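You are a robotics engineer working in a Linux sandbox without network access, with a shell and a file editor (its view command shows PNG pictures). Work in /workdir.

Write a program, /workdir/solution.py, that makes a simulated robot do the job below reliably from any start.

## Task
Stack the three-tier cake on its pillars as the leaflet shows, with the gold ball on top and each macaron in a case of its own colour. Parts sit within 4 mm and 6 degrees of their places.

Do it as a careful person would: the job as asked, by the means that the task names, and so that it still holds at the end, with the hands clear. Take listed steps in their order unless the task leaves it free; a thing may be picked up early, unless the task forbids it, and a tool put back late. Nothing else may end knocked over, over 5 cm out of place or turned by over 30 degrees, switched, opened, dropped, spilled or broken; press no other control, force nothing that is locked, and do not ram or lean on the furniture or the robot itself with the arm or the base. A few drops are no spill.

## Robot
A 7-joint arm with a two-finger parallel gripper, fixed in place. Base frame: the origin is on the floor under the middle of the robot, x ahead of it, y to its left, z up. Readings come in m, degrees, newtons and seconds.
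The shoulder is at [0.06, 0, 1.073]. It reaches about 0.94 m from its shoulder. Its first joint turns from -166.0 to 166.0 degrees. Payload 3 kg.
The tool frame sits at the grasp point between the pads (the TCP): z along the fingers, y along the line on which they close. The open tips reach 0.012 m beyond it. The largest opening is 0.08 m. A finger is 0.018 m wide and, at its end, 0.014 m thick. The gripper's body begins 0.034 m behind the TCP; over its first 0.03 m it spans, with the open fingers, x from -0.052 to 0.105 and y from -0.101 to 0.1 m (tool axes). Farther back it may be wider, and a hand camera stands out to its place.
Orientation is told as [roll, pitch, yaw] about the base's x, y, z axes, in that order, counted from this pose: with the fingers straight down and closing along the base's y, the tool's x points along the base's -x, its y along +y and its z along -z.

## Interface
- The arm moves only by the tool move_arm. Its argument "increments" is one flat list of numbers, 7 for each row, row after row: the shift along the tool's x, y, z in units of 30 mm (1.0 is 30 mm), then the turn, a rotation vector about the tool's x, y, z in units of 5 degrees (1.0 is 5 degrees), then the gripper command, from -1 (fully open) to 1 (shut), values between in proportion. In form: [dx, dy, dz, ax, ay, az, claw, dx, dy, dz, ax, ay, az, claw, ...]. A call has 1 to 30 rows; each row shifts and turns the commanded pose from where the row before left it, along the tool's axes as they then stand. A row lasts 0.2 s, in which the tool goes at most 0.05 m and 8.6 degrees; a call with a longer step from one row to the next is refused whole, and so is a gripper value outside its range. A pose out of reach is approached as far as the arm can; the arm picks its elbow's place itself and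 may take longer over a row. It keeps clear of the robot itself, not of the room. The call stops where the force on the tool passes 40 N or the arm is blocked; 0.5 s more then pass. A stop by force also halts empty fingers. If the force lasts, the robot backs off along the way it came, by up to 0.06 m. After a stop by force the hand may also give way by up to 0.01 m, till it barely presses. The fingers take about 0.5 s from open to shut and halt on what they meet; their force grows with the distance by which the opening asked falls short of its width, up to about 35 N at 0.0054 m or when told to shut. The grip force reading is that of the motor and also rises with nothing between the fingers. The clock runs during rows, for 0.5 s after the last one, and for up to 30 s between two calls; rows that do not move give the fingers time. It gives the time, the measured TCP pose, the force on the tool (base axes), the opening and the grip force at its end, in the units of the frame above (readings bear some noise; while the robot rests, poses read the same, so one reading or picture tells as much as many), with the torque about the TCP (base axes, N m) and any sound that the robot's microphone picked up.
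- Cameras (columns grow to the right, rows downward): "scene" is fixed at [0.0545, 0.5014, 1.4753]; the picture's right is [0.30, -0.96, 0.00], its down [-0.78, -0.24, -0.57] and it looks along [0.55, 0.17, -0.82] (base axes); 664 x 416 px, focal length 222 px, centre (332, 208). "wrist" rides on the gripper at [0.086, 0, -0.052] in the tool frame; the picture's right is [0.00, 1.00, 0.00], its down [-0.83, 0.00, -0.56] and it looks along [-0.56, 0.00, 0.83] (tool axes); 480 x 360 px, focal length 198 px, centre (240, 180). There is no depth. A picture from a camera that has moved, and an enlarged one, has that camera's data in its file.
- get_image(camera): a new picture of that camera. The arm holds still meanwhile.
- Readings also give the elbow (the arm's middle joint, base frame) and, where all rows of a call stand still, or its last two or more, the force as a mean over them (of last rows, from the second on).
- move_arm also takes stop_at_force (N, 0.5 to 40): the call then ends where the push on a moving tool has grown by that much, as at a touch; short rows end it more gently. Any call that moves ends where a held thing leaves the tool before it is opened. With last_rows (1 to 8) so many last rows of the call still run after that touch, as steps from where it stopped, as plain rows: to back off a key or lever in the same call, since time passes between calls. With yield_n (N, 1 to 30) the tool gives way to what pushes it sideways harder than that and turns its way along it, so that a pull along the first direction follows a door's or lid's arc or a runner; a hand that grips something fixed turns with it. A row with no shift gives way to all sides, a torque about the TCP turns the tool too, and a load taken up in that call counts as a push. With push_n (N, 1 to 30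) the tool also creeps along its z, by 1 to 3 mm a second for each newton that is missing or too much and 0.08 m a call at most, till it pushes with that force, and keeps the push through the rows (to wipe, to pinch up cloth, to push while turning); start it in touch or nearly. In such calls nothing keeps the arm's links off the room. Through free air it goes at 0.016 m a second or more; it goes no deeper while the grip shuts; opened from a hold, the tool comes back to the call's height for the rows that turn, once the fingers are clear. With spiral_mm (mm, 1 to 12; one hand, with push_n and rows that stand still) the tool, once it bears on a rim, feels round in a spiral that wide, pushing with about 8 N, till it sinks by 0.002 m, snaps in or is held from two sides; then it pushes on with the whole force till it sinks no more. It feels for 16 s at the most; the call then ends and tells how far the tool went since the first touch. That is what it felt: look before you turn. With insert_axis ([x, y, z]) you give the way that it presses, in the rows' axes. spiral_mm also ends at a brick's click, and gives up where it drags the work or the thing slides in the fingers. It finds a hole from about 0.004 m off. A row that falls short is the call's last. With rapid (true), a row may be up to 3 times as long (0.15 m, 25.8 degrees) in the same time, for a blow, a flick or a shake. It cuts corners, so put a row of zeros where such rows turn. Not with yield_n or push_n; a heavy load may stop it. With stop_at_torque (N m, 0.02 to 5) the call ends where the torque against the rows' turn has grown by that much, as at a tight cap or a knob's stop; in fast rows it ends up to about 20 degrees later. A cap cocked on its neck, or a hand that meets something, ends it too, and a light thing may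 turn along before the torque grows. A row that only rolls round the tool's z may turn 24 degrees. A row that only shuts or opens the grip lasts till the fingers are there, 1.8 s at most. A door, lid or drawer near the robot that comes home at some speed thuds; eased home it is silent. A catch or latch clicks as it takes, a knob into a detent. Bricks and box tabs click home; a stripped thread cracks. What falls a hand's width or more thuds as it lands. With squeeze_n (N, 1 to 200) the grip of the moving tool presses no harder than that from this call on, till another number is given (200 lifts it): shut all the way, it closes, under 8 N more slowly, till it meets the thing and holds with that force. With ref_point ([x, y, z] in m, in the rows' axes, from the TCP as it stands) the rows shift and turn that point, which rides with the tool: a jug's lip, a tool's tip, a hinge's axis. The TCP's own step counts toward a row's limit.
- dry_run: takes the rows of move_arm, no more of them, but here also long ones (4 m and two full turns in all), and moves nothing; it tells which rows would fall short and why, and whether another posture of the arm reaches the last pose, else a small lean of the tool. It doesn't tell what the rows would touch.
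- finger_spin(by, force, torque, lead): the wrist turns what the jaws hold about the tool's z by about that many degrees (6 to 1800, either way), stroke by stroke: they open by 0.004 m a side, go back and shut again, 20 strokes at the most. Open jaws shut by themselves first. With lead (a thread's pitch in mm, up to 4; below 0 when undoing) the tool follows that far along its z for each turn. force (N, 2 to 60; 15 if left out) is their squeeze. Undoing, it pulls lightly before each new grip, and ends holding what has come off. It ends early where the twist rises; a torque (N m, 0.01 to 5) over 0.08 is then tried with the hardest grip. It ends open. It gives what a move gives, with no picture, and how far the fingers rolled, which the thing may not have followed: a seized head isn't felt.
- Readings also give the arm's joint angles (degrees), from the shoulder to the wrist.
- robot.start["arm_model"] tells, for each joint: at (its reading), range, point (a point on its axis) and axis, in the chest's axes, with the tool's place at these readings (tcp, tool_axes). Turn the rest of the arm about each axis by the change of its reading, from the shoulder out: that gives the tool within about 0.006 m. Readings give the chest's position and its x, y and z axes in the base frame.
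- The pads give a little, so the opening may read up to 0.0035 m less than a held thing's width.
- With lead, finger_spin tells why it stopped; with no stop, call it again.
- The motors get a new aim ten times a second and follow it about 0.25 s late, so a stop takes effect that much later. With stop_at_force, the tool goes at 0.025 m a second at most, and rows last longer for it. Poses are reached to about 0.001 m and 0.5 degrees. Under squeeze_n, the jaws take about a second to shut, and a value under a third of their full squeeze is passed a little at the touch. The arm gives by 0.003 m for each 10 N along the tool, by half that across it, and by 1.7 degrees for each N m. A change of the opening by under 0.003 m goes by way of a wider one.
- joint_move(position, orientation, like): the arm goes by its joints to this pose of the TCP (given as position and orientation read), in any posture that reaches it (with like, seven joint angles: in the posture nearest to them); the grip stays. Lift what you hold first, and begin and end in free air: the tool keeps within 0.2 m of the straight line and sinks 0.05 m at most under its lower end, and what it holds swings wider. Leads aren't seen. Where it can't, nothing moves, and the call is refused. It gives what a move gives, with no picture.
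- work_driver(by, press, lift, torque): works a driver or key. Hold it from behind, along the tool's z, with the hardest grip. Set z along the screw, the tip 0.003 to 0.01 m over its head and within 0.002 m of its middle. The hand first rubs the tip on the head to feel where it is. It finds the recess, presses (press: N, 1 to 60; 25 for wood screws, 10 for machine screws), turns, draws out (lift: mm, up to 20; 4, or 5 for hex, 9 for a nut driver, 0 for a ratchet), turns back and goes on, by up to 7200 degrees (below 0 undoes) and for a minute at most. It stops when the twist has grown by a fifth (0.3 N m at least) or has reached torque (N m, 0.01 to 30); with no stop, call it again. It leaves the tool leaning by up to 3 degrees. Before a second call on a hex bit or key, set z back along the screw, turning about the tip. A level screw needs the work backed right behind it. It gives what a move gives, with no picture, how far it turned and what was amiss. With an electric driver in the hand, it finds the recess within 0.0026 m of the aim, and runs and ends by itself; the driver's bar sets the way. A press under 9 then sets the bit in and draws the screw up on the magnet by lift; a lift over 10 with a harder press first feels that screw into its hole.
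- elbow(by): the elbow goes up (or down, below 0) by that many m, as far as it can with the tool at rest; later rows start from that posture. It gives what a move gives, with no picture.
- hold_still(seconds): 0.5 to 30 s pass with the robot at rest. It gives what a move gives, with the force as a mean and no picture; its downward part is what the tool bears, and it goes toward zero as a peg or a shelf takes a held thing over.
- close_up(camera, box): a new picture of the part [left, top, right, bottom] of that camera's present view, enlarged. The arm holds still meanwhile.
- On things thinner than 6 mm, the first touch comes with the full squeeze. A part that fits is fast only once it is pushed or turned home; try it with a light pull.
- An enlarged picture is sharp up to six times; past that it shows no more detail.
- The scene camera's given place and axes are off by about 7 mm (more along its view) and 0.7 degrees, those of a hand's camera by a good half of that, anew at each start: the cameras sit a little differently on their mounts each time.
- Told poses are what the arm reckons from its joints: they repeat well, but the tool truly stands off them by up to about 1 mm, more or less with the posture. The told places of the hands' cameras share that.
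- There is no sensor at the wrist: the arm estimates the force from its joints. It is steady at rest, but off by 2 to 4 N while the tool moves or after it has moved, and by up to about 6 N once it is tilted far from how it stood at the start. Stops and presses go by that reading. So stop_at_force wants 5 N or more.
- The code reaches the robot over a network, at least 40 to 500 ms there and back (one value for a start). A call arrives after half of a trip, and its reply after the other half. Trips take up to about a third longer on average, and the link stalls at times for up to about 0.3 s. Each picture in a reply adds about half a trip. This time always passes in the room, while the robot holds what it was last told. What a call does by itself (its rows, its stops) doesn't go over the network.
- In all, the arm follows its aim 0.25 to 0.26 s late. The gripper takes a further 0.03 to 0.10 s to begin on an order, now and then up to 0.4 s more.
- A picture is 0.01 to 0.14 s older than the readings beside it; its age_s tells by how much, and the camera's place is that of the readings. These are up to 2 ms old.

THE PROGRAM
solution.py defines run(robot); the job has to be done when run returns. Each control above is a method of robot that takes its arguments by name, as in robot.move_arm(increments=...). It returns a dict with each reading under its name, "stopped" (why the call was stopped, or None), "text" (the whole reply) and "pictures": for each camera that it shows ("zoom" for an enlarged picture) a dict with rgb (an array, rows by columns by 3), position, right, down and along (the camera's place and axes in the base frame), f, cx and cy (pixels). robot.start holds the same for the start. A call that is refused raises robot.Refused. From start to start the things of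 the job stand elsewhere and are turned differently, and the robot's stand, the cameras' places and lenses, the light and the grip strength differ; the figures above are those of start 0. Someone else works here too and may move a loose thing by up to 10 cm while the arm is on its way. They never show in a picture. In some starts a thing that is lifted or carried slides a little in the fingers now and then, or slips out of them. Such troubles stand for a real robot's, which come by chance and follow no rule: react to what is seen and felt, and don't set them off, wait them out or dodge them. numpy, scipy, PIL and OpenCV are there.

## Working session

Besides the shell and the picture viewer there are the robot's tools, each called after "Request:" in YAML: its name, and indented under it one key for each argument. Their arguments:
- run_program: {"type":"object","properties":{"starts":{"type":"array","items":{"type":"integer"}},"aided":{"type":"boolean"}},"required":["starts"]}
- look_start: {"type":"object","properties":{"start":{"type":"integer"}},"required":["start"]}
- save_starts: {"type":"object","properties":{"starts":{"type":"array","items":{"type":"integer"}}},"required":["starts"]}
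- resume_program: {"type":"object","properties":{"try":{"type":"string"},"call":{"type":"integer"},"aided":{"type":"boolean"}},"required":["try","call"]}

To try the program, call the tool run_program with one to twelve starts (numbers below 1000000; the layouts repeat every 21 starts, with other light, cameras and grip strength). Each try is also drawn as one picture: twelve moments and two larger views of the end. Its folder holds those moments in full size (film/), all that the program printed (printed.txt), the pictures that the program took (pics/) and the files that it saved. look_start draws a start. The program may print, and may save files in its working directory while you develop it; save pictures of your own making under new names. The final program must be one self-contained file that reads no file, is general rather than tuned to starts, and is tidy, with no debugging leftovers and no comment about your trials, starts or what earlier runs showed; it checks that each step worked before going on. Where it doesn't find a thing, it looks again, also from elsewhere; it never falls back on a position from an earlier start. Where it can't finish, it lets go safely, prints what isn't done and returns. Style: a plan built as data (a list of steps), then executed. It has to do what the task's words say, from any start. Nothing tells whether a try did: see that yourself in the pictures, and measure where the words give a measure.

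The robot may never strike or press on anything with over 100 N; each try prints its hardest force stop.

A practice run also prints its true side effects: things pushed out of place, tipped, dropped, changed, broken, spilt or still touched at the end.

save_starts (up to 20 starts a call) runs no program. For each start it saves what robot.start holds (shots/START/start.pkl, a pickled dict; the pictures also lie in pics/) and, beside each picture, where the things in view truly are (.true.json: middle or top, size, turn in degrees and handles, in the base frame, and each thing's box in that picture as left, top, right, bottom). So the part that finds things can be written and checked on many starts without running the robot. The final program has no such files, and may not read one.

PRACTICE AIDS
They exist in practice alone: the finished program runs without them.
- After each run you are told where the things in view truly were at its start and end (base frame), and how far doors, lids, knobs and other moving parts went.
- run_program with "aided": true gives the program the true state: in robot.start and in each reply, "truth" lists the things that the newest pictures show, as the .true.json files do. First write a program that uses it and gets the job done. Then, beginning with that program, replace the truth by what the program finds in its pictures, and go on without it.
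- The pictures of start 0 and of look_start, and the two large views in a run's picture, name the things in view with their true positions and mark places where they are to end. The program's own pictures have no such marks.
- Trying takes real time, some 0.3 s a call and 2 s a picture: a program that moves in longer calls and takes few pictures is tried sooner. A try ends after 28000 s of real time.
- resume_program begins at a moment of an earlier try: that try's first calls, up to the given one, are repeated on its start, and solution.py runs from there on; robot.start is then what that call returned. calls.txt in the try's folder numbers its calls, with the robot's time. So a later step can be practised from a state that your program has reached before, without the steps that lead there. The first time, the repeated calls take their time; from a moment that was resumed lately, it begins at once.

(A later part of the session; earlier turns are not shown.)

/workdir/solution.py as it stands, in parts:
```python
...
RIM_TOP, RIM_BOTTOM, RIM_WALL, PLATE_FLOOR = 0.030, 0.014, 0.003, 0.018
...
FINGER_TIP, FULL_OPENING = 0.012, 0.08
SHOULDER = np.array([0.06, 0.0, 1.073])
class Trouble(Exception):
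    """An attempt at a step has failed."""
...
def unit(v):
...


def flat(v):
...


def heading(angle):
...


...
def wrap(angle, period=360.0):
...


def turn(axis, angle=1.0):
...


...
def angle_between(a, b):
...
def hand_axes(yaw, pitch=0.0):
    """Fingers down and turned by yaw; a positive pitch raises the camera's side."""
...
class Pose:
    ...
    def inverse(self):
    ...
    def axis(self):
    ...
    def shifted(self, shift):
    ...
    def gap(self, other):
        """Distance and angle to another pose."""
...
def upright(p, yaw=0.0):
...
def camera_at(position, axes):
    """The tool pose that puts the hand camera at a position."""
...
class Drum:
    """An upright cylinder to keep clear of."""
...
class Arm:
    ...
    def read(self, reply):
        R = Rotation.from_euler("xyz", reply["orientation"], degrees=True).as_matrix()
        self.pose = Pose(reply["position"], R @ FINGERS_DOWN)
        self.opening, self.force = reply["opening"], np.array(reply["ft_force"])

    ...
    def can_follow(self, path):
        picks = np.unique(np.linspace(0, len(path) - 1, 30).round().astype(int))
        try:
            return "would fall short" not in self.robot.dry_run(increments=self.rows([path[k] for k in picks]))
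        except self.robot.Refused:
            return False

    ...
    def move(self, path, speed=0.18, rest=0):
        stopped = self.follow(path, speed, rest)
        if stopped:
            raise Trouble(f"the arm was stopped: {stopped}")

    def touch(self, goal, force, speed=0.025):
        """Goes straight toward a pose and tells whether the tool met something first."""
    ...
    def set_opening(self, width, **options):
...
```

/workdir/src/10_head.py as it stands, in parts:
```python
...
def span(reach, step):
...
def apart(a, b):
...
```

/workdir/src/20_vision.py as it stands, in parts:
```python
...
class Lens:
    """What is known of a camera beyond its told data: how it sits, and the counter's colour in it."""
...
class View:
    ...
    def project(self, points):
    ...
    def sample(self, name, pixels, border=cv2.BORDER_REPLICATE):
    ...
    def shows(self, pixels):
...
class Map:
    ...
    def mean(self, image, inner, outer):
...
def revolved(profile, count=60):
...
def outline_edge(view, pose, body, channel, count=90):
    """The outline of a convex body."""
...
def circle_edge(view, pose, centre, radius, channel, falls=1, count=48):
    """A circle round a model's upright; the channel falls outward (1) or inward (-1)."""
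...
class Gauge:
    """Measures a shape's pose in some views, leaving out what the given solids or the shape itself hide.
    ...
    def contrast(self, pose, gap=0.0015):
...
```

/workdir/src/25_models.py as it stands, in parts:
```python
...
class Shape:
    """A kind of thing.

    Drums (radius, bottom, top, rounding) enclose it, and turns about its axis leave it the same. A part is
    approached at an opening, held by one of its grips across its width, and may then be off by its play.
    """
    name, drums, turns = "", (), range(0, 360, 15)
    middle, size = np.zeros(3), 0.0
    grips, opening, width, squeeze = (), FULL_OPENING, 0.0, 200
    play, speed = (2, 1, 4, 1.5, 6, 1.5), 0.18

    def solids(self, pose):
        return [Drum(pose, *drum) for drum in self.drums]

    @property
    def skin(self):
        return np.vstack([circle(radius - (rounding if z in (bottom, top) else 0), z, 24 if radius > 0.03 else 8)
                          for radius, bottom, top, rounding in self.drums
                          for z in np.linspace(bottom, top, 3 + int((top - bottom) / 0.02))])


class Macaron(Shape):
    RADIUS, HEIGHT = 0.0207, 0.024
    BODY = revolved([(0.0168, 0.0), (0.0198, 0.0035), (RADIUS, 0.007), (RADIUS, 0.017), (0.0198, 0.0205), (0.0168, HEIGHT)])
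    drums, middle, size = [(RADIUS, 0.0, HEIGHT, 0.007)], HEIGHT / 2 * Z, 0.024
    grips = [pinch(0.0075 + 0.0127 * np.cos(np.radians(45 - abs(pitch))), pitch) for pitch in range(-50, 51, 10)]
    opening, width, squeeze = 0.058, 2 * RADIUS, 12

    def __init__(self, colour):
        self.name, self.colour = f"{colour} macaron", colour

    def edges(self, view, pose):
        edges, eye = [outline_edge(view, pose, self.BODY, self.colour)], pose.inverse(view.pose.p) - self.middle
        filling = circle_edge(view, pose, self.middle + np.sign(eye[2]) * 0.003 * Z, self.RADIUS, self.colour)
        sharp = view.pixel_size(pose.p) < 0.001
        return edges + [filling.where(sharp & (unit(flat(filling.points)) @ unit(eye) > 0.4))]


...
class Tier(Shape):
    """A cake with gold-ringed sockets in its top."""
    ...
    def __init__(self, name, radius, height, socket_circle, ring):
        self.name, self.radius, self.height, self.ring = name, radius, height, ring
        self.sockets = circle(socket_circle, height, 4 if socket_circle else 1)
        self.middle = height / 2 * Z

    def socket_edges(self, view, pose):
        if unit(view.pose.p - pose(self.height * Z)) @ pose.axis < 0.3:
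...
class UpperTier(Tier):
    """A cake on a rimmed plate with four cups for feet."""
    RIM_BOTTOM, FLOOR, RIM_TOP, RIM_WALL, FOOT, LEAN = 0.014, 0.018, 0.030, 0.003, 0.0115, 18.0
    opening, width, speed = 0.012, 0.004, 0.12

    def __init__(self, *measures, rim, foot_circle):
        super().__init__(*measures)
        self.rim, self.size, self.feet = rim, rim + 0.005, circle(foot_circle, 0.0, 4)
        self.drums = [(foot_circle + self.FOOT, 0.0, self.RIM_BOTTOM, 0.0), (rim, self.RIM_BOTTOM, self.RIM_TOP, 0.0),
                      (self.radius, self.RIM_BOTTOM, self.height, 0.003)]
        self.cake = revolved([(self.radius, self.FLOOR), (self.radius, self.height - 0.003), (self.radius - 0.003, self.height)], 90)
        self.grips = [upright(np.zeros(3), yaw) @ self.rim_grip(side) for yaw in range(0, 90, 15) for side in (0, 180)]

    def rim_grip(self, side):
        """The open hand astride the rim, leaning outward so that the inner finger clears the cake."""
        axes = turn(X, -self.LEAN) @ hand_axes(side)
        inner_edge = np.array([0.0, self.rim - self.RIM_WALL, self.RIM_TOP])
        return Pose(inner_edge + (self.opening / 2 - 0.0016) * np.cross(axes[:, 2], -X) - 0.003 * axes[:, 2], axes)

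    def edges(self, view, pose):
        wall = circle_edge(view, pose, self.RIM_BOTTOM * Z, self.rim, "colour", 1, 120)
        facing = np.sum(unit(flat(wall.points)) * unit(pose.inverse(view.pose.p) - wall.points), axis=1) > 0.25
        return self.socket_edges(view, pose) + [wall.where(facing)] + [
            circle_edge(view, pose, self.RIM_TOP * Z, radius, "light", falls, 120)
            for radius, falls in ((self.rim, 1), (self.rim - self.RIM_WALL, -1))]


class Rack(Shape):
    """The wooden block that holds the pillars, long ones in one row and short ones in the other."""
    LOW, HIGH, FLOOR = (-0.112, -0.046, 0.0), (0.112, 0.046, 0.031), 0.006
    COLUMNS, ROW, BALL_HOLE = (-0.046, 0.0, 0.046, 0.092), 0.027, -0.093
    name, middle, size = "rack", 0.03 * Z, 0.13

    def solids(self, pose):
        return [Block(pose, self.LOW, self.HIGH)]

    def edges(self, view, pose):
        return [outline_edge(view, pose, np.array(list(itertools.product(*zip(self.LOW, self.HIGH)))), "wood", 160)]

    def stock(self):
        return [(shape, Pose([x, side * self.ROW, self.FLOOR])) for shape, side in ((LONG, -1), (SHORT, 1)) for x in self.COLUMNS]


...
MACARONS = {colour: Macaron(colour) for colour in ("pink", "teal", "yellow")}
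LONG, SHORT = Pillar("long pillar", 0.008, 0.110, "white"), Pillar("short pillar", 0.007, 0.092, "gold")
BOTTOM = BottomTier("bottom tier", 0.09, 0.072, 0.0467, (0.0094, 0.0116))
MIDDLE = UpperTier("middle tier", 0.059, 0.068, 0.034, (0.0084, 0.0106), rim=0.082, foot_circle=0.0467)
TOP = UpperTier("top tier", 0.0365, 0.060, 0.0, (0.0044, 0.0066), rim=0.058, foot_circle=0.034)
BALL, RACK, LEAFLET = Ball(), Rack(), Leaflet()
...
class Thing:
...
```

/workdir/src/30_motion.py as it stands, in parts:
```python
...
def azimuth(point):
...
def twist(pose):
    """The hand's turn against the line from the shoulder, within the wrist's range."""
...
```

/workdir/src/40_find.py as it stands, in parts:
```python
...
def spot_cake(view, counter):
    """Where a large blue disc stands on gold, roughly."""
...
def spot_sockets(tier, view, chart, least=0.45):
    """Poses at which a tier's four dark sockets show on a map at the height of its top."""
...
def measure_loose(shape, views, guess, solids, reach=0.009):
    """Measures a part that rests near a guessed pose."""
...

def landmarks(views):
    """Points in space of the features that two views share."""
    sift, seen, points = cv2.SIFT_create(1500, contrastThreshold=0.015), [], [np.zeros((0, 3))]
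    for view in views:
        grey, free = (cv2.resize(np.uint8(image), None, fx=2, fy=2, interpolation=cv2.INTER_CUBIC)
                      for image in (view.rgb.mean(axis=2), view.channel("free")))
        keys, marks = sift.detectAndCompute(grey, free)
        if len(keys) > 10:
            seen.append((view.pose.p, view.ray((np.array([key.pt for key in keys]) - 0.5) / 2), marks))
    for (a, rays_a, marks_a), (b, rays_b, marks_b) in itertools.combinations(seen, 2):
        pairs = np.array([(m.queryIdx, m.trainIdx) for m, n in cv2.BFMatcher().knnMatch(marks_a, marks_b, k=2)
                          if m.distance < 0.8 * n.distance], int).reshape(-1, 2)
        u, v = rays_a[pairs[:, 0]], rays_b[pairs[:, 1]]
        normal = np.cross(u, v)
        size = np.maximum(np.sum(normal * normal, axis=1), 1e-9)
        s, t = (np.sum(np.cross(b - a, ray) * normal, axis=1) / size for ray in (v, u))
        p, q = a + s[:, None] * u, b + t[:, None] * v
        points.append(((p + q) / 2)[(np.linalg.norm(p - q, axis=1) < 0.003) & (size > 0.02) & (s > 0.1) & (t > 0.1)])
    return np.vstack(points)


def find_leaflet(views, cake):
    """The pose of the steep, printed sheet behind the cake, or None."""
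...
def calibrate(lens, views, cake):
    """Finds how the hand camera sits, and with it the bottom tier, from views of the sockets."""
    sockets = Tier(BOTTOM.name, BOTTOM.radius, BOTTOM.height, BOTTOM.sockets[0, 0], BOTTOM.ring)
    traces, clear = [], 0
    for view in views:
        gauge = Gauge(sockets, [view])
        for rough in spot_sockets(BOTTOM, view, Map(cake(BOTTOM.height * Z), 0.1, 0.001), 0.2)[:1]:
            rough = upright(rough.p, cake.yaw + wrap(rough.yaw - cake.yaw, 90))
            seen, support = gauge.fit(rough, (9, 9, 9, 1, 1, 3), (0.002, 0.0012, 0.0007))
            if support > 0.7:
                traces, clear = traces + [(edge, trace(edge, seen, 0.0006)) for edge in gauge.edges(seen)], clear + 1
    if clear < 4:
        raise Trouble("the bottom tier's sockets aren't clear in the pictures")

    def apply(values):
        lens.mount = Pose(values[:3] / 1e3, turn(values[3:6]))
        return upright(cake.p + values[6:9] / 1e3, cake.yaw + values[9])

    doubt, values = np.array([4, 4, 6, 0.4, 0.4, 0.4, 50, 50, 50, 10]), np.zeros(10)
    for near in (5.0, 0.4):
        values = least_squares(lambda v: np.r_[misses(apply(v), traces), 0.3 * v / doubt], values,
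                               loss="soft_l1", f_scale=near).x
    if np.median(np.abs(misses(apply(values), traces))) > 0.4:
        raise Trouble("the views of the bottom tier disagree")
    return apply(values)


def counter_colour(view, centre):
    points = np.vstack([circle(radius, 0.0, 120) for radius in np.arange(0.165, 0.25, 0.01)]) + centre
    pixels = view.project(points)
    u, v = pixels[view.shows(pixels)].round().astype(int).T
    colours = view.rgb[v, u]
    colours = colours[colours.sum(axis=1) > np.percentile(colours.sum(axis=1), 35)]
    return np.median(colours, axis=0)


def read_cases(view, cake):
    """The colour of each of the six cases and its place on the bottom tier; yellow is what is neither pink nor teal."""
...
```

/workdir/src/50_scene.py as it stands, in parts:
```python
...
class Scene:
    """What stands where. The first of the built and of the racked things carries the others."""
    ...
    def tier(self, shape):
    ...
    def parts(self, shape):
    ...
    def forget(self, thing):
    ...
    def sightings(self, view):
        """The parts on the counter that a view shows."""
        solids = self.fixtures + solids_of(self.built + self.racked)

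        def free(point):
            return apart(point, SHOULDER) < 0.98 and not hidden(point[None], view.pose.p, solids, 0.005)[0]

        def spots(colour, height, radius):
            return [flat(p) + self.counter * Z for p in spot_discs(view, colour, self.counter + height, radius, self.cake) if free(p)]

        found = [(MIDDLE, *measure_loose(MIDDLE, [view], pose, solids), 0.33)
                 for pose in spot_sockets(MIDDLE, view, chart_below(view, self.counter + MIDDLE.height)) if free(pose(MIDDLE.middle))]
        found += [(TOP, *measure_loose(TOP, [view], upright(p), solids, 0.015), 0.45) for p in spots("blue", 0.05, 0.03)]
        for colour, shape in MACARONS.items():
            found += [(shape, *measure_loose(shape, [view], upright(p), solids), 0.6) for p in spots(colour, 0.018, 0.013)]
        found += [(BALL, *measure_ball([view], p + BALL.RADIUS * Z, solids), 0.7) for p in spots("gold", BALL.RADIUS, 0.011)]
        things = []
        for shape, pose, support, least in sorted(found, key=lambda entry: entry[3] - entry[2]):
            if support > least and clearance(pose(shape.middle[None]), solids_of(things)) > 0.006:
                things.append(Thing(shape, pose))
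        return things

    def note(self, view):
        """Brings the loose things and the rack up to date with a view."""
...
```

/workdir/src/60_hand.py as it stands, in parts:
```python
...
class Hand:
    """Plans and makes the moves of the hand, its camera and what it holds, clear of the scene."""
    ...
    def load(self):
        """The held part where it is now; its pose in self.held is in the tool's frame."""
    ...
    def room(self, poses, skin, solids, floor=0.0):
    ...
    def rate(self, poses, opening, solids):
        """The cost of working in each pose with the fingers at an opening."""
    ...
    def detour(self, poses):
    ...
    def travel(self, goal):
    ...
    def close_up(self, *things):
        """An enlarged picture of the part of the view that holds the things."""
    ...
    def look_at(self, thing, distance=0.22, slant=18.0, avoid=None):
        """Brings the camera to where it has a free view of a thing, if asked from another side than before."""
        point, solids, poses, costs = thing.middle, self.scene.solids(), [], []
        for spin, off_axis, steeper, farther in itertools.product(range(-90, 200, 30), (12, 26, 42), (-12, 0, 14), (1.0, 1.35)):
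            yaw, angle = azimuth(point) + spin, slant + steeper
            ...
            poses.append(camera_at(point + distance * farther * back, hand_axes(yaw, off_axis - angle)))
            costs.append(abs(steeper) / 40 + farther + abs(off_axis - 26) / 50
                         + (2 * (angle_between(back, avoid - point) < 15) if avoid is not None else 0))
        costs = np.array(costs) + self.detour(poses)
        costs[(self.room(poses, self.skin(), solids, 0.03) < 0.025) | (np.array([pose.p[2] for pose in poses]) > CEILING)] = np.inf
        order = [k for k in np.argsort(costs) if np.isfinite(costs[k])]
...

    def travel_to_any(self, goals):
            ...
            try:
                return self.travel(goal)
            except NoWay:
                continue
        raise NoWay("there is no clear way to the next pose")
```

```bash
cd /workdir; sed -i 's/upright(p), solids), 0.6) for p in spots(colour/upright(p), solids), 0.33) for p in spots(colour/' src/50_scene.py
python3 - <<'E'
p='/workdir/src/25_models.py'; s=open(p).read()
s=s.replace('''class Rack(Shape):''','''class Feet(Shape):
    """The cups under an upper tier's plate."""

    def __init__(self, tier):
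        self.tier, self.middle = tier, tier.middle
        self.foot = revolved([(tier.FOOT, 0.0), (tier.FOOT, tier.RIM_BOTTOM + 0.003)], 36)

    def solids(self, pose):
        return self.tier.solids(pose)[1:] + [Drum(pose @ Pose(foot), self.tier.FOOT, 0.0, 0.02) for foot in self.tier.feet]

    def edges(self, view, pose):
        return [outline_edge(view, pose, self.foot + foot, "colour", 60) for foot in self.tier.feet]


class Rack(Shape):''')
open(p,'w').write(s)
p='/workdir/src/40_find.py'; s=open(p).read()
s=s.replace('''def landmarks(views):''','''def measure_feet(tier, views, pose, solids):
    """The tier's pose, turned to where low views show its feet."""
    gauge = Gauge(Feet(tier), views, solids)
    guess = max((pose @ upright(np.zeros(3), yaw) for yaw in np.arange(-45, 45, 2.0)), key=lambda p: gauge.contrast(p, 0.001))
    seen, support = gauge.fit(guess, (0.7, 0.7, 0.5, 0, 0, 3), (0.0015, 0.0008))
    return pose @ upright(np.zeros(3), seen.yaw - pose.yaw), support


def glaze_turn(tier, before, after):
    """How far a tier has turned about its axis, by the marbling on its side in two (view, pose) pairs."""
    step = 0.5
    outward = heading(np.arange(0, 360, step))
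    points = tier.radius * outward + np.arange(tier.RIM_TOP + 0.003, tier.height - 0.005, 0.001)[:, None, None] * Z

    def unrolled(view, pose):
        pixels = view.project(pose(points))
        facing = np.sum(outward * unit(pose.inverse(view.pose.p) - points), axis=2) > 0.3
        return view.sample("colour", pixels)[..., 1:], facing & view.shows(pixels)

    (first, first_shown), (second, second_shown) = unrolled(*before), unrolled(*after)

    def likeness(shift):
        both = first_shown & np.roll(second_shown, -shift, axis=1)
        if both.sum() < 500:
            return -1.0
        a, b = (colours[both] - colours[both].mean(axis=0) for colours in (first, np.roll(second, -shift, axis=1)))
        return float(unit(a.ravel()) @ unit(b.ravel()))

    best = max(range(-50, 51), key=likeness)
    return best * step, likeness(best)


def landmarks(views):''')
open(p,'w').write(s)
E
cat > src/70_job.py <<'E'

# -------------------------------------------------------------------------------------------- plan

@dataclass(frozen=True)
class Step:
    """Put a part on a tier: its seat is in that tier's frame, and it sinks into the seat by the depth."""
    label: str
    shape: Shape
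    base: Tier
    seat: Pose
    depth: float


def make_plan(cases):
    """The leaflet's steps in their order."""
    long_depth, short_depth, cup_depth, stick_depth = 0.060, 0.050, 0.014, 0.040
    return [
        *(Step(f"{colour} macaron into case {k}", MACARONS[colour], BOTTOM, Pose(place), 0.006)
          for k, (colour, place) in enumerate(cases, 1)),
        *(Step(f"long pillar {k} into the bottom tier", LONG, BOTTOM, Pose(socket - long_depth * Z), long_depth)
          for k, socket in enumerate(BOTTOM.sockets, 1)),
        Step("middle tier onto the long pillars", MIDDLE, BOTTOM,
             Pose((BOTTOM.height - long_depth + LONG.length - cup_depth) * Z), cup_depth),
        *(Step(f"short pillar {k} into the middle tier", SHORT, MIDDLE, Pose(socket - short_depth * Z), short_depth)
          for k, socket in enumerate(MIDDLE.sockets, 1)),
        Step("top tier onto the short pillars", TOP, MIDDLE,
             Pose((MIDDLE.height - short_depth + SHORT.length - cup_depth) * Z), cup_depth),
        Step("gold ball into the top tier", BALL, TOP, Pose((TOP.height - stick_depth) * Z), stick_depth),
    ]


def variants(shape, pose):
    return [pose @ upright(np.zeros(3), yaw) for yaw in shape.turns]


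# --------------------------------------------------------------------------------------------- job

class Job:
    ATTEMPTS = 6

    def __init__(self, robot):
        self.robot, self.scene = robot, Scene(robot.start)
        self.hand = Hand(robot, self.scene)
        self.arm, self.glaze = self.hand.arm, None

    # Finding things

    def view_from_above(self, point, height=0.46):
        """A wide view from over a point, or from as near to it as the arm gets."""
        direction = azimuth(point)
        self.hand.travel_to_any([
            camera_at(flat(SHOULDER) + radius * heading(direction) + (self.scene.counter + height) * Z, hand_axes(direction, 18))
            for radius in np.clip(apart(point, SHOULDER), 0.3, 0.62) - np.array([0.0, 0.05, 0.1])])
        return self.hand.picture()

    def cake_guesses(self):
        for picture in self.robot.start["pictures"].values():
            yield from spot_cake(View(picture, Lens(np.median(picture["rgb"].reshape(-1, 3), axis=0))), self.scene.counter)
        for direction in (0, 45, 90, -45, -90):
            yield from spot_cake(self.view_from_above(SHOULDER + 0.5 * heading(direction)), self.scene.counter)

    def find_cake(self):
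        """The bottom tier's rough pose, and an enlarged view of it from above."""
        for guess in self.cake_guesses():
            view = self.view_from_above(guess)
            for centre in spot_cake(view, self.scene.counter):
                self.hand.lens.white = counter_colour(view, centre)
                view = self.hand.close_up(Thing(BOTTOM, Pose(centre)))
                for pose in spot_sockets(BOTTOM, view, Map(centre + BOTTOM.height * Z, 0.12, 0.001), 0.25):
                    return pose, view
        raise Trouble("the bottom tier isn't in sight")

    def socket_views(self, cake):
        views = []
        for spin, pitch, back in ((0, 30, 0.0), (0, -12, 0.22), (-85, 10, 0.1), (40, 5, 0.14), (90, 10, 0.1), (170, 0, 0.12)):
            yaw = azimuth(cake.p) + spin
            try:
                self.hand.travel(camera_at(cake(BOTTOM.height * Z) + 0.26 * Z - back * heading(yaw), hand_axes(yaw, pitch)))
            except NoWay:
                continue
            views.append(self.hand.close_up(Thing(SOCKETS, cake)))
        return views

    def survey(self):
        """Calibrates the camera, notes what stands where, and gives the cases."""
        scene = self.scene
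        cake, overhead = self.find_cake()
        scene.built = [Thing(BOTTOM, cake)]
        scene.built[0].pose = calibrate(self.hand.lens, self.socket_views(cake), cake)
        scene.counter = scene.cake.p[2]
        outward = heading(azimuth(scene.cake.p))
        views = [self.view_from_above(scene.cake.p + left * np.cross(Z, outward) + beyond * outward)
                 for left, beyond in ((0.28, 0.0), (0.1, 0.08), (-0.1, 0.08), (-0.27, 0.1), (-0.38, -0.08))]
        leaflet = find_leaflet(views, scene.cake)
        scene.fixtures += LEAFLET.solids(leaflet) if leaflet else []
        for view in views:
            scene.note(view)
        return read_cases(overhead, scene.cake)

    def search(self, shape):
        """Looks over the counter, beginning near the hand, till a part of this shape is in sight."""
        around = azimuth(self.scene.cake.p)
        points = [SHOULDER + radius * heading(around + turn_by) for radius, step in ((0.62, 20), (0.4, 30))
                  for turn_by in span(60, step)]
        while points and not self.scene.parts(shape):
            points.sort(key=lambda point: -apart(point, self.arm.pose.p))
            try:
                self.scene.note(self.view_from_above(points.pop(), 0.4))
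            except NoWay:
                continue
        if not self.scene.parts(shape):
            raise Trouble(f"no {shape.name} is in sight")

    def remeasure(self, thing, views, least=0.5):
        """Corrects a loose part's pose, and tells whether the last view still shows it there."""
        solids = self.scene.solids(thing)
        pose, _ = measure_loose(thing.shape, views, thing.pose, solids, 0.0045)
        if Gauge(thing.shape, views[-1:], solids).fit(pose, (1, 1, 1, 1, 1, 1), (0.0012,))[1] < least:
            return False
        thing.pose = pose
        return True

    def locate(self, shape):
        """A part of this shape, measured from close by, and the view of it."""
        for _ in range(6):
            self.search(shape)
            guess = min(self.scene.parts(shape), key=lambda thing: apart(thing.middle, SHOULDER))
            self.hand.look_at(guess, 0.16 + shape.size)
            self.scene.note(self.hand.picture())
            for thing in self.scene.parts(shape):
                if apart(thing.middle, guess.middle) < 0.02:
                    view = self.hand.close_up(thing)
                    if self.remeasure(thing, [view]):
                        return thing, view
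                    self.scene.forget(thing)
        raise Trouble(f"no {shape.name} is clear in the pictures")

    def find_feet(self, thing):
        """Turns the top tier's pose to where its feet are; only low views show them."""
        views = []
        for _ in range(3):
            self.hand.look_at(thing, 0.2, 76.0, views[-1].pose.p if views else None)
            views.append(self.hand.close_up(thing))
            thing.pose, support = measure_feet(thing.shape, views, thing.pose, self.scene.solids(thing))
            if support > 0.5 and len(views) > 1:
                return
        raise Trouble("the top tier's feet aren't clear in the pictures")

    def track(self, base, view):
        """Corrects the pose of a tier of the cake by a view taken over it."""
        solids = self.scene.solids(base) + (self.hand.load.solids if self.hand.held else [])
        pose, support = Gauge(base.shape, [view], solids).fit(base.pose, (2.5, 2.5, 0.5, 0.2, 0.2, 1.0))
        return pose if support > 0.5 else base.pose

    # Picking up

    def grip_costs(self, thing, poses, opening):
        """The cost of each grip (rows) on the part in each of the poses (columns)."""
        hands = [pose @ grip for grip in thing.shape.grips for pose in poses]
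        return self.hand.rate(hands, opening, self.scene.solids(thing)).reshape(-1, len(poses)), hands

    def choose_grip(self, thing, targets):
        """The hand poses, best first, that grip a part so that it can be put in one of the target poses."""
        shape = thing.shape
        here, hands = self.grip_costs(thing, variants(shape, thing.pose), shape.opening)
        there = self.grip_costs(thing, targets, shape.width + 0.01)[0].min(axis=1) if targets else np.zeros(len(here))
        costs = (here + there[:, None]).ravel() + 0.5 * self.hand.detour(hands)
        return [hands[k] for k in np.argsort(costs)[:6] if np.isfinite(costs[k])]

    def pick_up(self, thing, view, grips):
        shape, arm = thing.shape, self.arm
        up = thing.pose.axis if thing.pose.lean < 30 else Z
        hover = self.hand.travel_to_any([grip.shifted(shape.hover * up) for grip in grips])
        grip = thing.pose.inverse @ hover.shifted(-shape.hover * up)
        arm.set_opening(shape.opening, squeeze_n=200)
        if not self.remeasure(thing, [view, self.hand.close_up(thing)], 0.4):
            raise Trouble("it is no longer where it was")
        goal = thing.pose @ grip
        arm.move([goal.shifted(shape.hover * up)])
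        arm.touch(goal, 6.0)
        if arm.pose.gap(goal)[0] > 0.003:
            raise Trouble("the fingers met something on the way down")
        if isinstance(shape, UpperTier):
            self.glaze = (self.hand.picture(), thing.pose)
        arm.set_opening(0.0, squeeze_n=shape.squeeze)
        if not -0.006 < arm.opening - shape.width < 0.005:
            raise Trouble("the fingers didn't close on it")
        self.scene.forget(thing)
        self.hand.held, arm.held_width = Thing(shape, shape.settled(grip).inverse), arm.opening
        arm.move([arm.aim.shifted(0.045 * up)], 0.06, rest=2)
        self.measure_held(self.hand.close_up(self.hand.load))

    def measure_held(self, view):
        """Corrects the pose of the part in the hand."""
        held, tool = self.hand.held, self.arm.pose
        gauge = Gauge(held.shape, [view], frame=tool.R)
        start = gauge.search(tool @ held.pose, held.shape.slides, 0.001)
        fits = [gauge.fit(tool @ held.pose, held.shape.play, start=change) for change in (np.zeros(6), start)]
        pose, support = max(fits, key=lambda found: found[1])
        if support < 0.45:
            return
        if isinstance(held.shape, UpperTier):
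            turned, likeness = glaze_turn(held.shape, self.glaze, (view, pose))
            pose = pose @ upright(np.zeros(3), turned if likeness > 0.5 else 0.0)
        held.pose = tool.inverse @ pose

    # Putting down

    def hover_over(self, targets, height):
        """Takes the held part over the handiest of some poses, and gives that pose."""
        held = self.hand.held
        hands = [target @ held.pose.inverse for target in targets]
        costs = self.hand.rate(hands, held.shape.width + 0.01, self.scene.solids()) + 0.3 * self.hand.detour(hands)
        hover = self.hand.travel_to_any([hands[k].shifted(height * Z) for k in np.argsort(costs)[:5] if np.isfinite(costs[k])])
        return hover.shifted(-height * Z) @ held.pose

    def lower(self, target, depth):
        """Lowers the held part till it is in the target pose or meets something, and tells whether it is there."""
        goal = target @ self.hand.held.pose.inverse
        self.arm.move([goal.shifted(max(self.arm.aim.p[2] - goal.p[2], depth + 0.006) * Z), goal.shifted((depth + 0.006) * Z)], 0.08)
        self.arm.touch(goal.shifted(-0.001 * Z), 7.0)
        return self.arm.pose.p[2] - goal.p[2] < 0.003

    def let_go(self):
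        """Opens the fingers round the held part, draws them up, and gives the part."""
        arm, thing = self.arm, self.hand.load
        shape = thing.shape
        self.hand.held, arm.held_width = None, 0.0
        if isinstance(shape, UpperTier):
            outward = unit(flat(arm.aim.p - thing.pose.p))
            arm.set_opening(0.0, squeeze_n=3)
            arm.move([arm.aim.turned(turn(np.cross(Z, outward), shape.LEAN - shape.HELD_LEAN), arm.aim(0.004 * Z))], 0.05)
            arm.set_opening(shape.opening - 0.001, 0.0015 * outward)
        else:
            arm.set_opening(shape.width + 0.01)
        arm.move([arm.aim.shifted(0.012 * Z)], 0.04)
        arm.move([arm.aim.shifted(shape.hover * Z)], 0.1)
        arm.set_opening(FULL_OPENING)
        return thing

    def place(self, step):
        base = self.scene.tier(step.base)
        target = self.hover_over(variants(step.shape, base.pose @ step.seat), step.depth + step.shape.headroom)
        seat = base.pose.inverse @ target
        for _ in range(3):
            self.measure_held(self.hand.close_up(self.hand.load))
            target = self.track(base, self.hand.close_up(base)) @ seat
            if self.lower(target, step.depth):
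                return self.let_go()
            self.arm.move([(target @ self.hand.held.pose.inverse).shifted((step.depth + step.shape.headroom) * Z)], 0.06, rest=2)
        raise Trouble("it doesn't go into its seat")

    def check(self, step, thing):
        """Looks whether a part that was let go sits in its seat."""
        self.scene.built.append(thing)
        self.hand.look_at(thing, 0.14 + thing.shape.size)
        view = self.hand.close_up(thing)
        pose, support = Gauge(thing.shape, [view], self.scene.solids(thing)).fit(thing.pose, (2, 2, 1.5, 2, 2, 2))
        if support > 0.4:
            thing.pose = pose

    def do(self, step):
        thing, view = self.locate(step.shape)
        if step.shape is TOP:
            self.find_feet(thing)
        grips = self.choose_grip(thing, variants(step.shape, self.scene.tier(step.base).pose @ step.seat))
        self.pick_up(thing, view, grips)
        self.check(step, self.place(step))

    def recover(self):
        self.hand.held, self.arm.held_width = None, 0.0
        self.arm.set_opening(self.arm.opening + 0.01)
        self.arm.move([self.arm.aim.shifted(0.06 * Z)], 0.06)
        self.arm.set_opening(FULL_OPENING)


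def run(robot):
    job = Job(robot)
    plan = make_plan(job.survey())
    for step in plan:
        for _ in range(3):
            try:
                job.do(step)
                break
            except Trouble as reason:
                print(f"{step.label}: {reason}")
                job.recover()
        else:
            return
E
python3 - <<'E'
p='/workdir/src/25_models.py'; s=open(p).read()
s=s.replace('''    play, speed = (2, 1, 4, 1.5, 6, 1.5), 0.18
''','''    play, speed, hover, headroom = (2, 1, 4, 1.5, 6, 1.5), 0.18, 0.05, 0.022
    slides = (span(6, 2), [0], span(12, 1.5), [0], span(14, 2), [0])

    def settled(self, grip):
        """What becomes of a grip once the fingers have shut."""
        return grip
''')
s=s.replace('''    opening, width, squeeze = 0.058, 2 * RADIUS, 12
''','''    opening, width, squeeze, headroom = 0.058, 2 * RADIUS, 12, 0.09
''')
s=s.replace('''    RIM_BOTTOM, FLOOR, RIM_TOP, RIM_WALL, FOOT, LEAN = 0.014, 0.018, 0.030, 0.003, 0.0115, 18.0
    opening, width, speed = 0.012, 0.004, 0.12
''','''    RIM_BOTTOM, FLOOR, RIM_TOP, RIM_WALL, FOOT = 0.014, 0.018, 0.030, 0.003, 0.0115
    LEAN, HELD_LEAN = 18.0, 13.0
    opening, width, speed, hover, play = 0.012, 0.004, 0.12, 0.07, (6, 3, 4, 4, 4, 5)
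    slides = (span(10, 2), span(2, 2), span(8, 2), span(8, 2), span(6, 3), [0])
''')
s=s.replace('''    def edges(self, view, pose):
        wall = circle_edge(''','''    def settled(self, grip):
        outward = unit(flat(grip.p))
        return grip.shifted(-0.002 * outward).turned(turn(np.cross(Z, outward), self.HELD_LEAN - self.LEAN), grip(0.004 * Z))

    def edges(self, view, pose):
        wall = circle_edge(''')
s=s.replace('''        self.middle = height / 2 * Z

    def socket_edges''','''        self.middle, self.drums = height / 2 * Z, [(socket_circle + 0.02, height - 0.001, height, 0.0)]

    def socket_edges''')
s=s.replace('''MIDDLE = UpperTier(''','''SOCKETS = Tier("sockets", 0.09, 0.072, 0.0467, (0.0094, 0.0116))
MIDDLE = UpperTier(''')
open(p,'w').write(s)
p='/workdir/src/40_find.py'; s=open(p).read()
s=s.replace('''    sockets = Tier(BOTTOM.name, BOTTOM.radius, BOTTOM.height, BOTTOM.sockets[0, 0], BOTTOM.ring)
''','').replace("Gauge(sockets, [view])","Gauge(SOCKETS, [view])")
s=s.replace("    return np.median(colours, axis=0)","    return np.float32(np.median(colours, axis=0))")
open(p,'w').write(s)
p='/workdir/src/60_hand.py'; s=open(p).read()
s=s.replace('''                return self.travel(goal)
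            except NoWay:
                continue
''','''                self.travel(goal)
                return goal
            except NoWay:
                continue
''')
s=s.replace("(12, 26, 42), (-12, 0, 14), (1.0, 1.35))","(12, 26, 42, 56), (-12, 0, 8), (1.0, 1.35))")
s=s.replace("costs.append(abs(steeper) / 40 + farther + abs(off_axis - 26) / 50","costs.append(abs(steeper) * slant / 700 + farther + abs(off_axis - 26) / 50")
s=s.replace("self.room(poses, self.skin(), solids, 0.03) < 0.025","self.room(poses, self.skin(), solids) < 0.022")
open(p,'w').write(s)
E
cat > dev/trailer.py <<'E'

# ======== dev logging ========
import time as _time, traceback as _tb, pickle as _pk
_LOG=open('log.txt','w'); _S={'truth':{}, 'n':0,'t':0}
np.set_printoptions(precision=1,suppress=True,linewidth=200)
def _log(*a): print(f"[{_S['n']} {_S['t']:.0f}s]",*a,file=_LOG,flush=True)
def _f(p): return f"{p.p*1e3} yaw {p.yaw:.1f} lean {p.lean:.1f}"
def _h(p): return f"{p.p*1e3} r {apart(p.p,SHOULDER):.2f} twist {twist(p):.0f} lean {angle_between(p.axis,-Z):.0f}"
def _err(shape,pose):
    nm=shape.name.replace('gold ','chocolate '); c=pose(.036*Z) if shape is BALL else pose(shape.middle)
    T=[t for t in _S.get('now',[]) if t['name']==nm]
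    if not T: return 'no truth'
    t=min(T,key=lambda t:np.linalg.norm(np.array(t['centre'])-c))
    return f"err {(c-t['centre'])*1e3} tilt {pose.lean:.1f}/{t['tilt']}"+(f" dyaw {wrap(pose.yaw-t['yaw']-45,90):.1f}" if isinstance(shape,Tier) else '')
class _Spy:
    def __init__(s,r): s._r=r; s.start=r.start; s.Refused=r.Refused
    def __getattr__(s,k):
        f=getattr(s._r,k)
        def g(**kw):
            r=f(**kw); _S['n']+=1; _S['t']=r.get('time_s',_S['t'])
            if r.get('pictures') and 'truth' in r: _S['now']=r['truth']
            if r.get('stopped'): _log('   stopped:',str(r['stopped'])[:110],r.get('ft_force'))
            snd=[l for l in r.get('text','').split('\n') if 'sound' in l.lower() or 'heard' in l.lower()]
            if snd and k!='dry_run': _log('   ',snd)
            if k=='dry_run' and 'would fall short' in r: _log('   dry:',r['text'][:200].replace('\n',' | '))
            _S['last']=r
            return r
        return g
def _wrap(cls,name,after):
    f=getattr(cls,name)
    def g(self,*a,**k):
        t=_time.process_time()
        try: r=f(self,*a,**k)
        except Trouble as e: _log(name,'TROUBLE',type(e).__name__,e); raise
        m=after(self,r,*a,**k)
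        if m: _log(name,m,f'({_time.process_time()-t:.1f})')
        return r
    setattr(cls,name,g)
_fit=Gauge.fit
def _gfit(self,*a,**k):
    r=_fit(self,*a,**k); _S.setdefault('sup',[]).append(round(r[1],2)); return r
Gauge.fit=_gfit
_gl=glaze_turn
def glaze_turn(*a):
    r=_gl(*a); _log('   glaze',np.round(r,2).tolist()); return r
_wrap(Job,'survey',lambda s,r:f"cake {_f(s.scene.cake)} mount {s.hand.lens.mount.p*1e3} loose {sorted(t.shape.name[:4] for t in s.scene.loose)} racked {len(s.scene.racked)} fixtures {len(s.scene.fixtures)}")
_wrap(Job,'remeasure',lambda s,r,t,*a,**k:f"{t.shape.name} {r} {_S['sup'][-2:]} {_err(t.shape,t.pose)}")
_wrap(Job,'find_feet',lambda s,r,t:f"{_S['sup'][-2:]} {_err(t.shape,t.pose)}")
_wrap(Job,'choose_grip',lambda s,r,t,*a:f"{len(r)} {_h(r[0]) if r else ''}")
_wrap(Job,'measure_held',lambda s,r,v:f"{_S['sup'][-2:]} open {s.arm.opening*1e3:.1f} in hand {s.hand.held.middle*1e3} axis {np.degrees(np.arcsin(s.hand.held.pose.axis[:2]))} {_err(s.hand.held.shape,s.hand.load.pose)}")
_wrap(Job,'track',lambda s,r,b,v:f"{_S['sup'][-1]} moved {(r.p-b.pose.p)*1e3} {r.yaw-b.pose.yaw:.1f}")
_wrap(Job,'lower',lambda s,r,t,d:f"{r} off {(s.hand.load.pose.p-t.p)*1e3} F {s.arm.force} hand {_h(s.arm.pose)}")
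_wrap(Job,'check',lambda s,r,st,t:f"{_S['sup'][-1]} off seat {((s.scene.tier(st.base).pose@st.seat).inverse(t.middle)-t.shape.middle)*1e3} {_err(t.shape,t.pose)}")
_do=Job.do
def _jdo(self,step):
    _log('==',step.label)
    try: return _do(self,step)
    except Trouble as e: _log('TROUBLE',type(e).__name__,e); raise
Job.do=_jdo
_run=run
def run(robot):
    t=_time.time()
    try: _run(_Spy(robot))
    except Exception: print(_tb.format_exc()[-900:]); _log(_tb.format_exc())
    _log('end real',round(_time.time()-t),'cpu',round(_time.process_time()))
E
cat > dev/build.sh <<'E'
#!/bin/bash
# build.sh [extra dev files...]
cd /workdir; cat src/*.py "$@" > solution.py; python3 -m py_compile solution.py && wc -l solution.py
E
chmod +x dev/build.sh; dev/build.sh dev/trailer.py
```

```text
1602 solution.py
```

Request:
run_program:
  starts: [3]
  aided: true

```text
start 3: the program ran to its end; ended at 527 s after 364 calls; force stops 1, the hardest at 55 N; side effects: none; picture: runs/010_start3/film.png
truly, at the start (base frame, m): middle tier middle [0.351, 0.565, 0.774], turned -59.0 degrees; top tier middle [0.202, 0.453, 0.77], turned -130.0 degrees; long pillar middle [0.755, 0.245, 0.801], turned 137.0 degrees; long pillar middle [0.789, 0.214, 0.801], turned 137.0 degrees; long pillar middle [0.822, 0.183, 0.801], turned 137.0 degrees; long pillar middle [0.856, 0.152, 0.801], turned 137.0 degrees; short pillar middle [0.718, 0.206, 0.792], turned 137.0 degrees; short pillar middle [0.752, 0.175, 0.792], turned 137.0 degrees; short pillar middle [0.786, 0.143, 0.792], turned 137.0 degrees; short pillar middle [0.819, 0.112, 0.792], turned 137.0 degrees; chocolate ball middle [0.776, 0.393, 0.751], turned 27.0 degrees; teal macaron middle [0.595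, 0.13, 0.757], turned -176.0 degrees; yellow macaron middle [0.782, 0.056, 0.756], turned 50.0 degrees; pink macaron middle [0.734, -0.074, 0.752], turned 120.0 degrees; teal macaron middle [0.659, -0.002, 0.757], turned -162.0 degrees; yellow macaron middle [0.713, 0.038, 0.757], turned 127.0 degrees
truly, at the end (base frame, m): middle tier middle [0.351, 0.565, 0.774], turned -59.0 degrees; top tier middle [0.202, 0.453, 0.77], turned -130.0 degrees; long pillar middle [0.549, 0.333, 0.807], turned 149.0 degrees; long pillar middle [0.502, 0.379, 0.807], turned 166.0 degrees; long pillar middle [0.456, 0.332, 0.807], turned 170.0 degrees; long pillar middle [0.53, 0.361, 0.82], turned -77.0 degrees; short pillar middle [0.718, 0.206, 0.792], turned 137.0 degrees; short pillar middle [0.752, 0.175, 0.792], turned 137.0 degrees; short pillar middle [0.786, 0.143, 0.792], turned 137.0 degrees; short pillar middle [0.819, 0.112, 0.792], turned 137.0 degrees; chocolate ball middle [0.776, 0.393, 0.751], turned 27.0 degrees; teal macaron middle [0.419, 0.415, 0.764], turned -117.0 degrees; yellow macaron middle [0.388, 0.302, 0.764], turned 12.0 degrees; pink macaron middle [0.533, 0.447, 0.764], turned -165.0 degrees; teal macaron middle [0.587, 0.25, 0.764], turned -131.0 degrees; yellow macaron middle [0.616, 0.363, 0.764], turned 113.0 degrees
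yellow macaron into case 4: there is no clear way to the next pose
long pillar 3 into the bottom tier: it doesn't go into its seat
long pillar 3 into the bottom tier: the arm was stopped: stopped in row 5: the force on the tool passed its limit at 55 N (the readings are from after the stop); the commanded pose is now the measured one
long pillar 3 into the bottom tier: no long pillar is in sight
```

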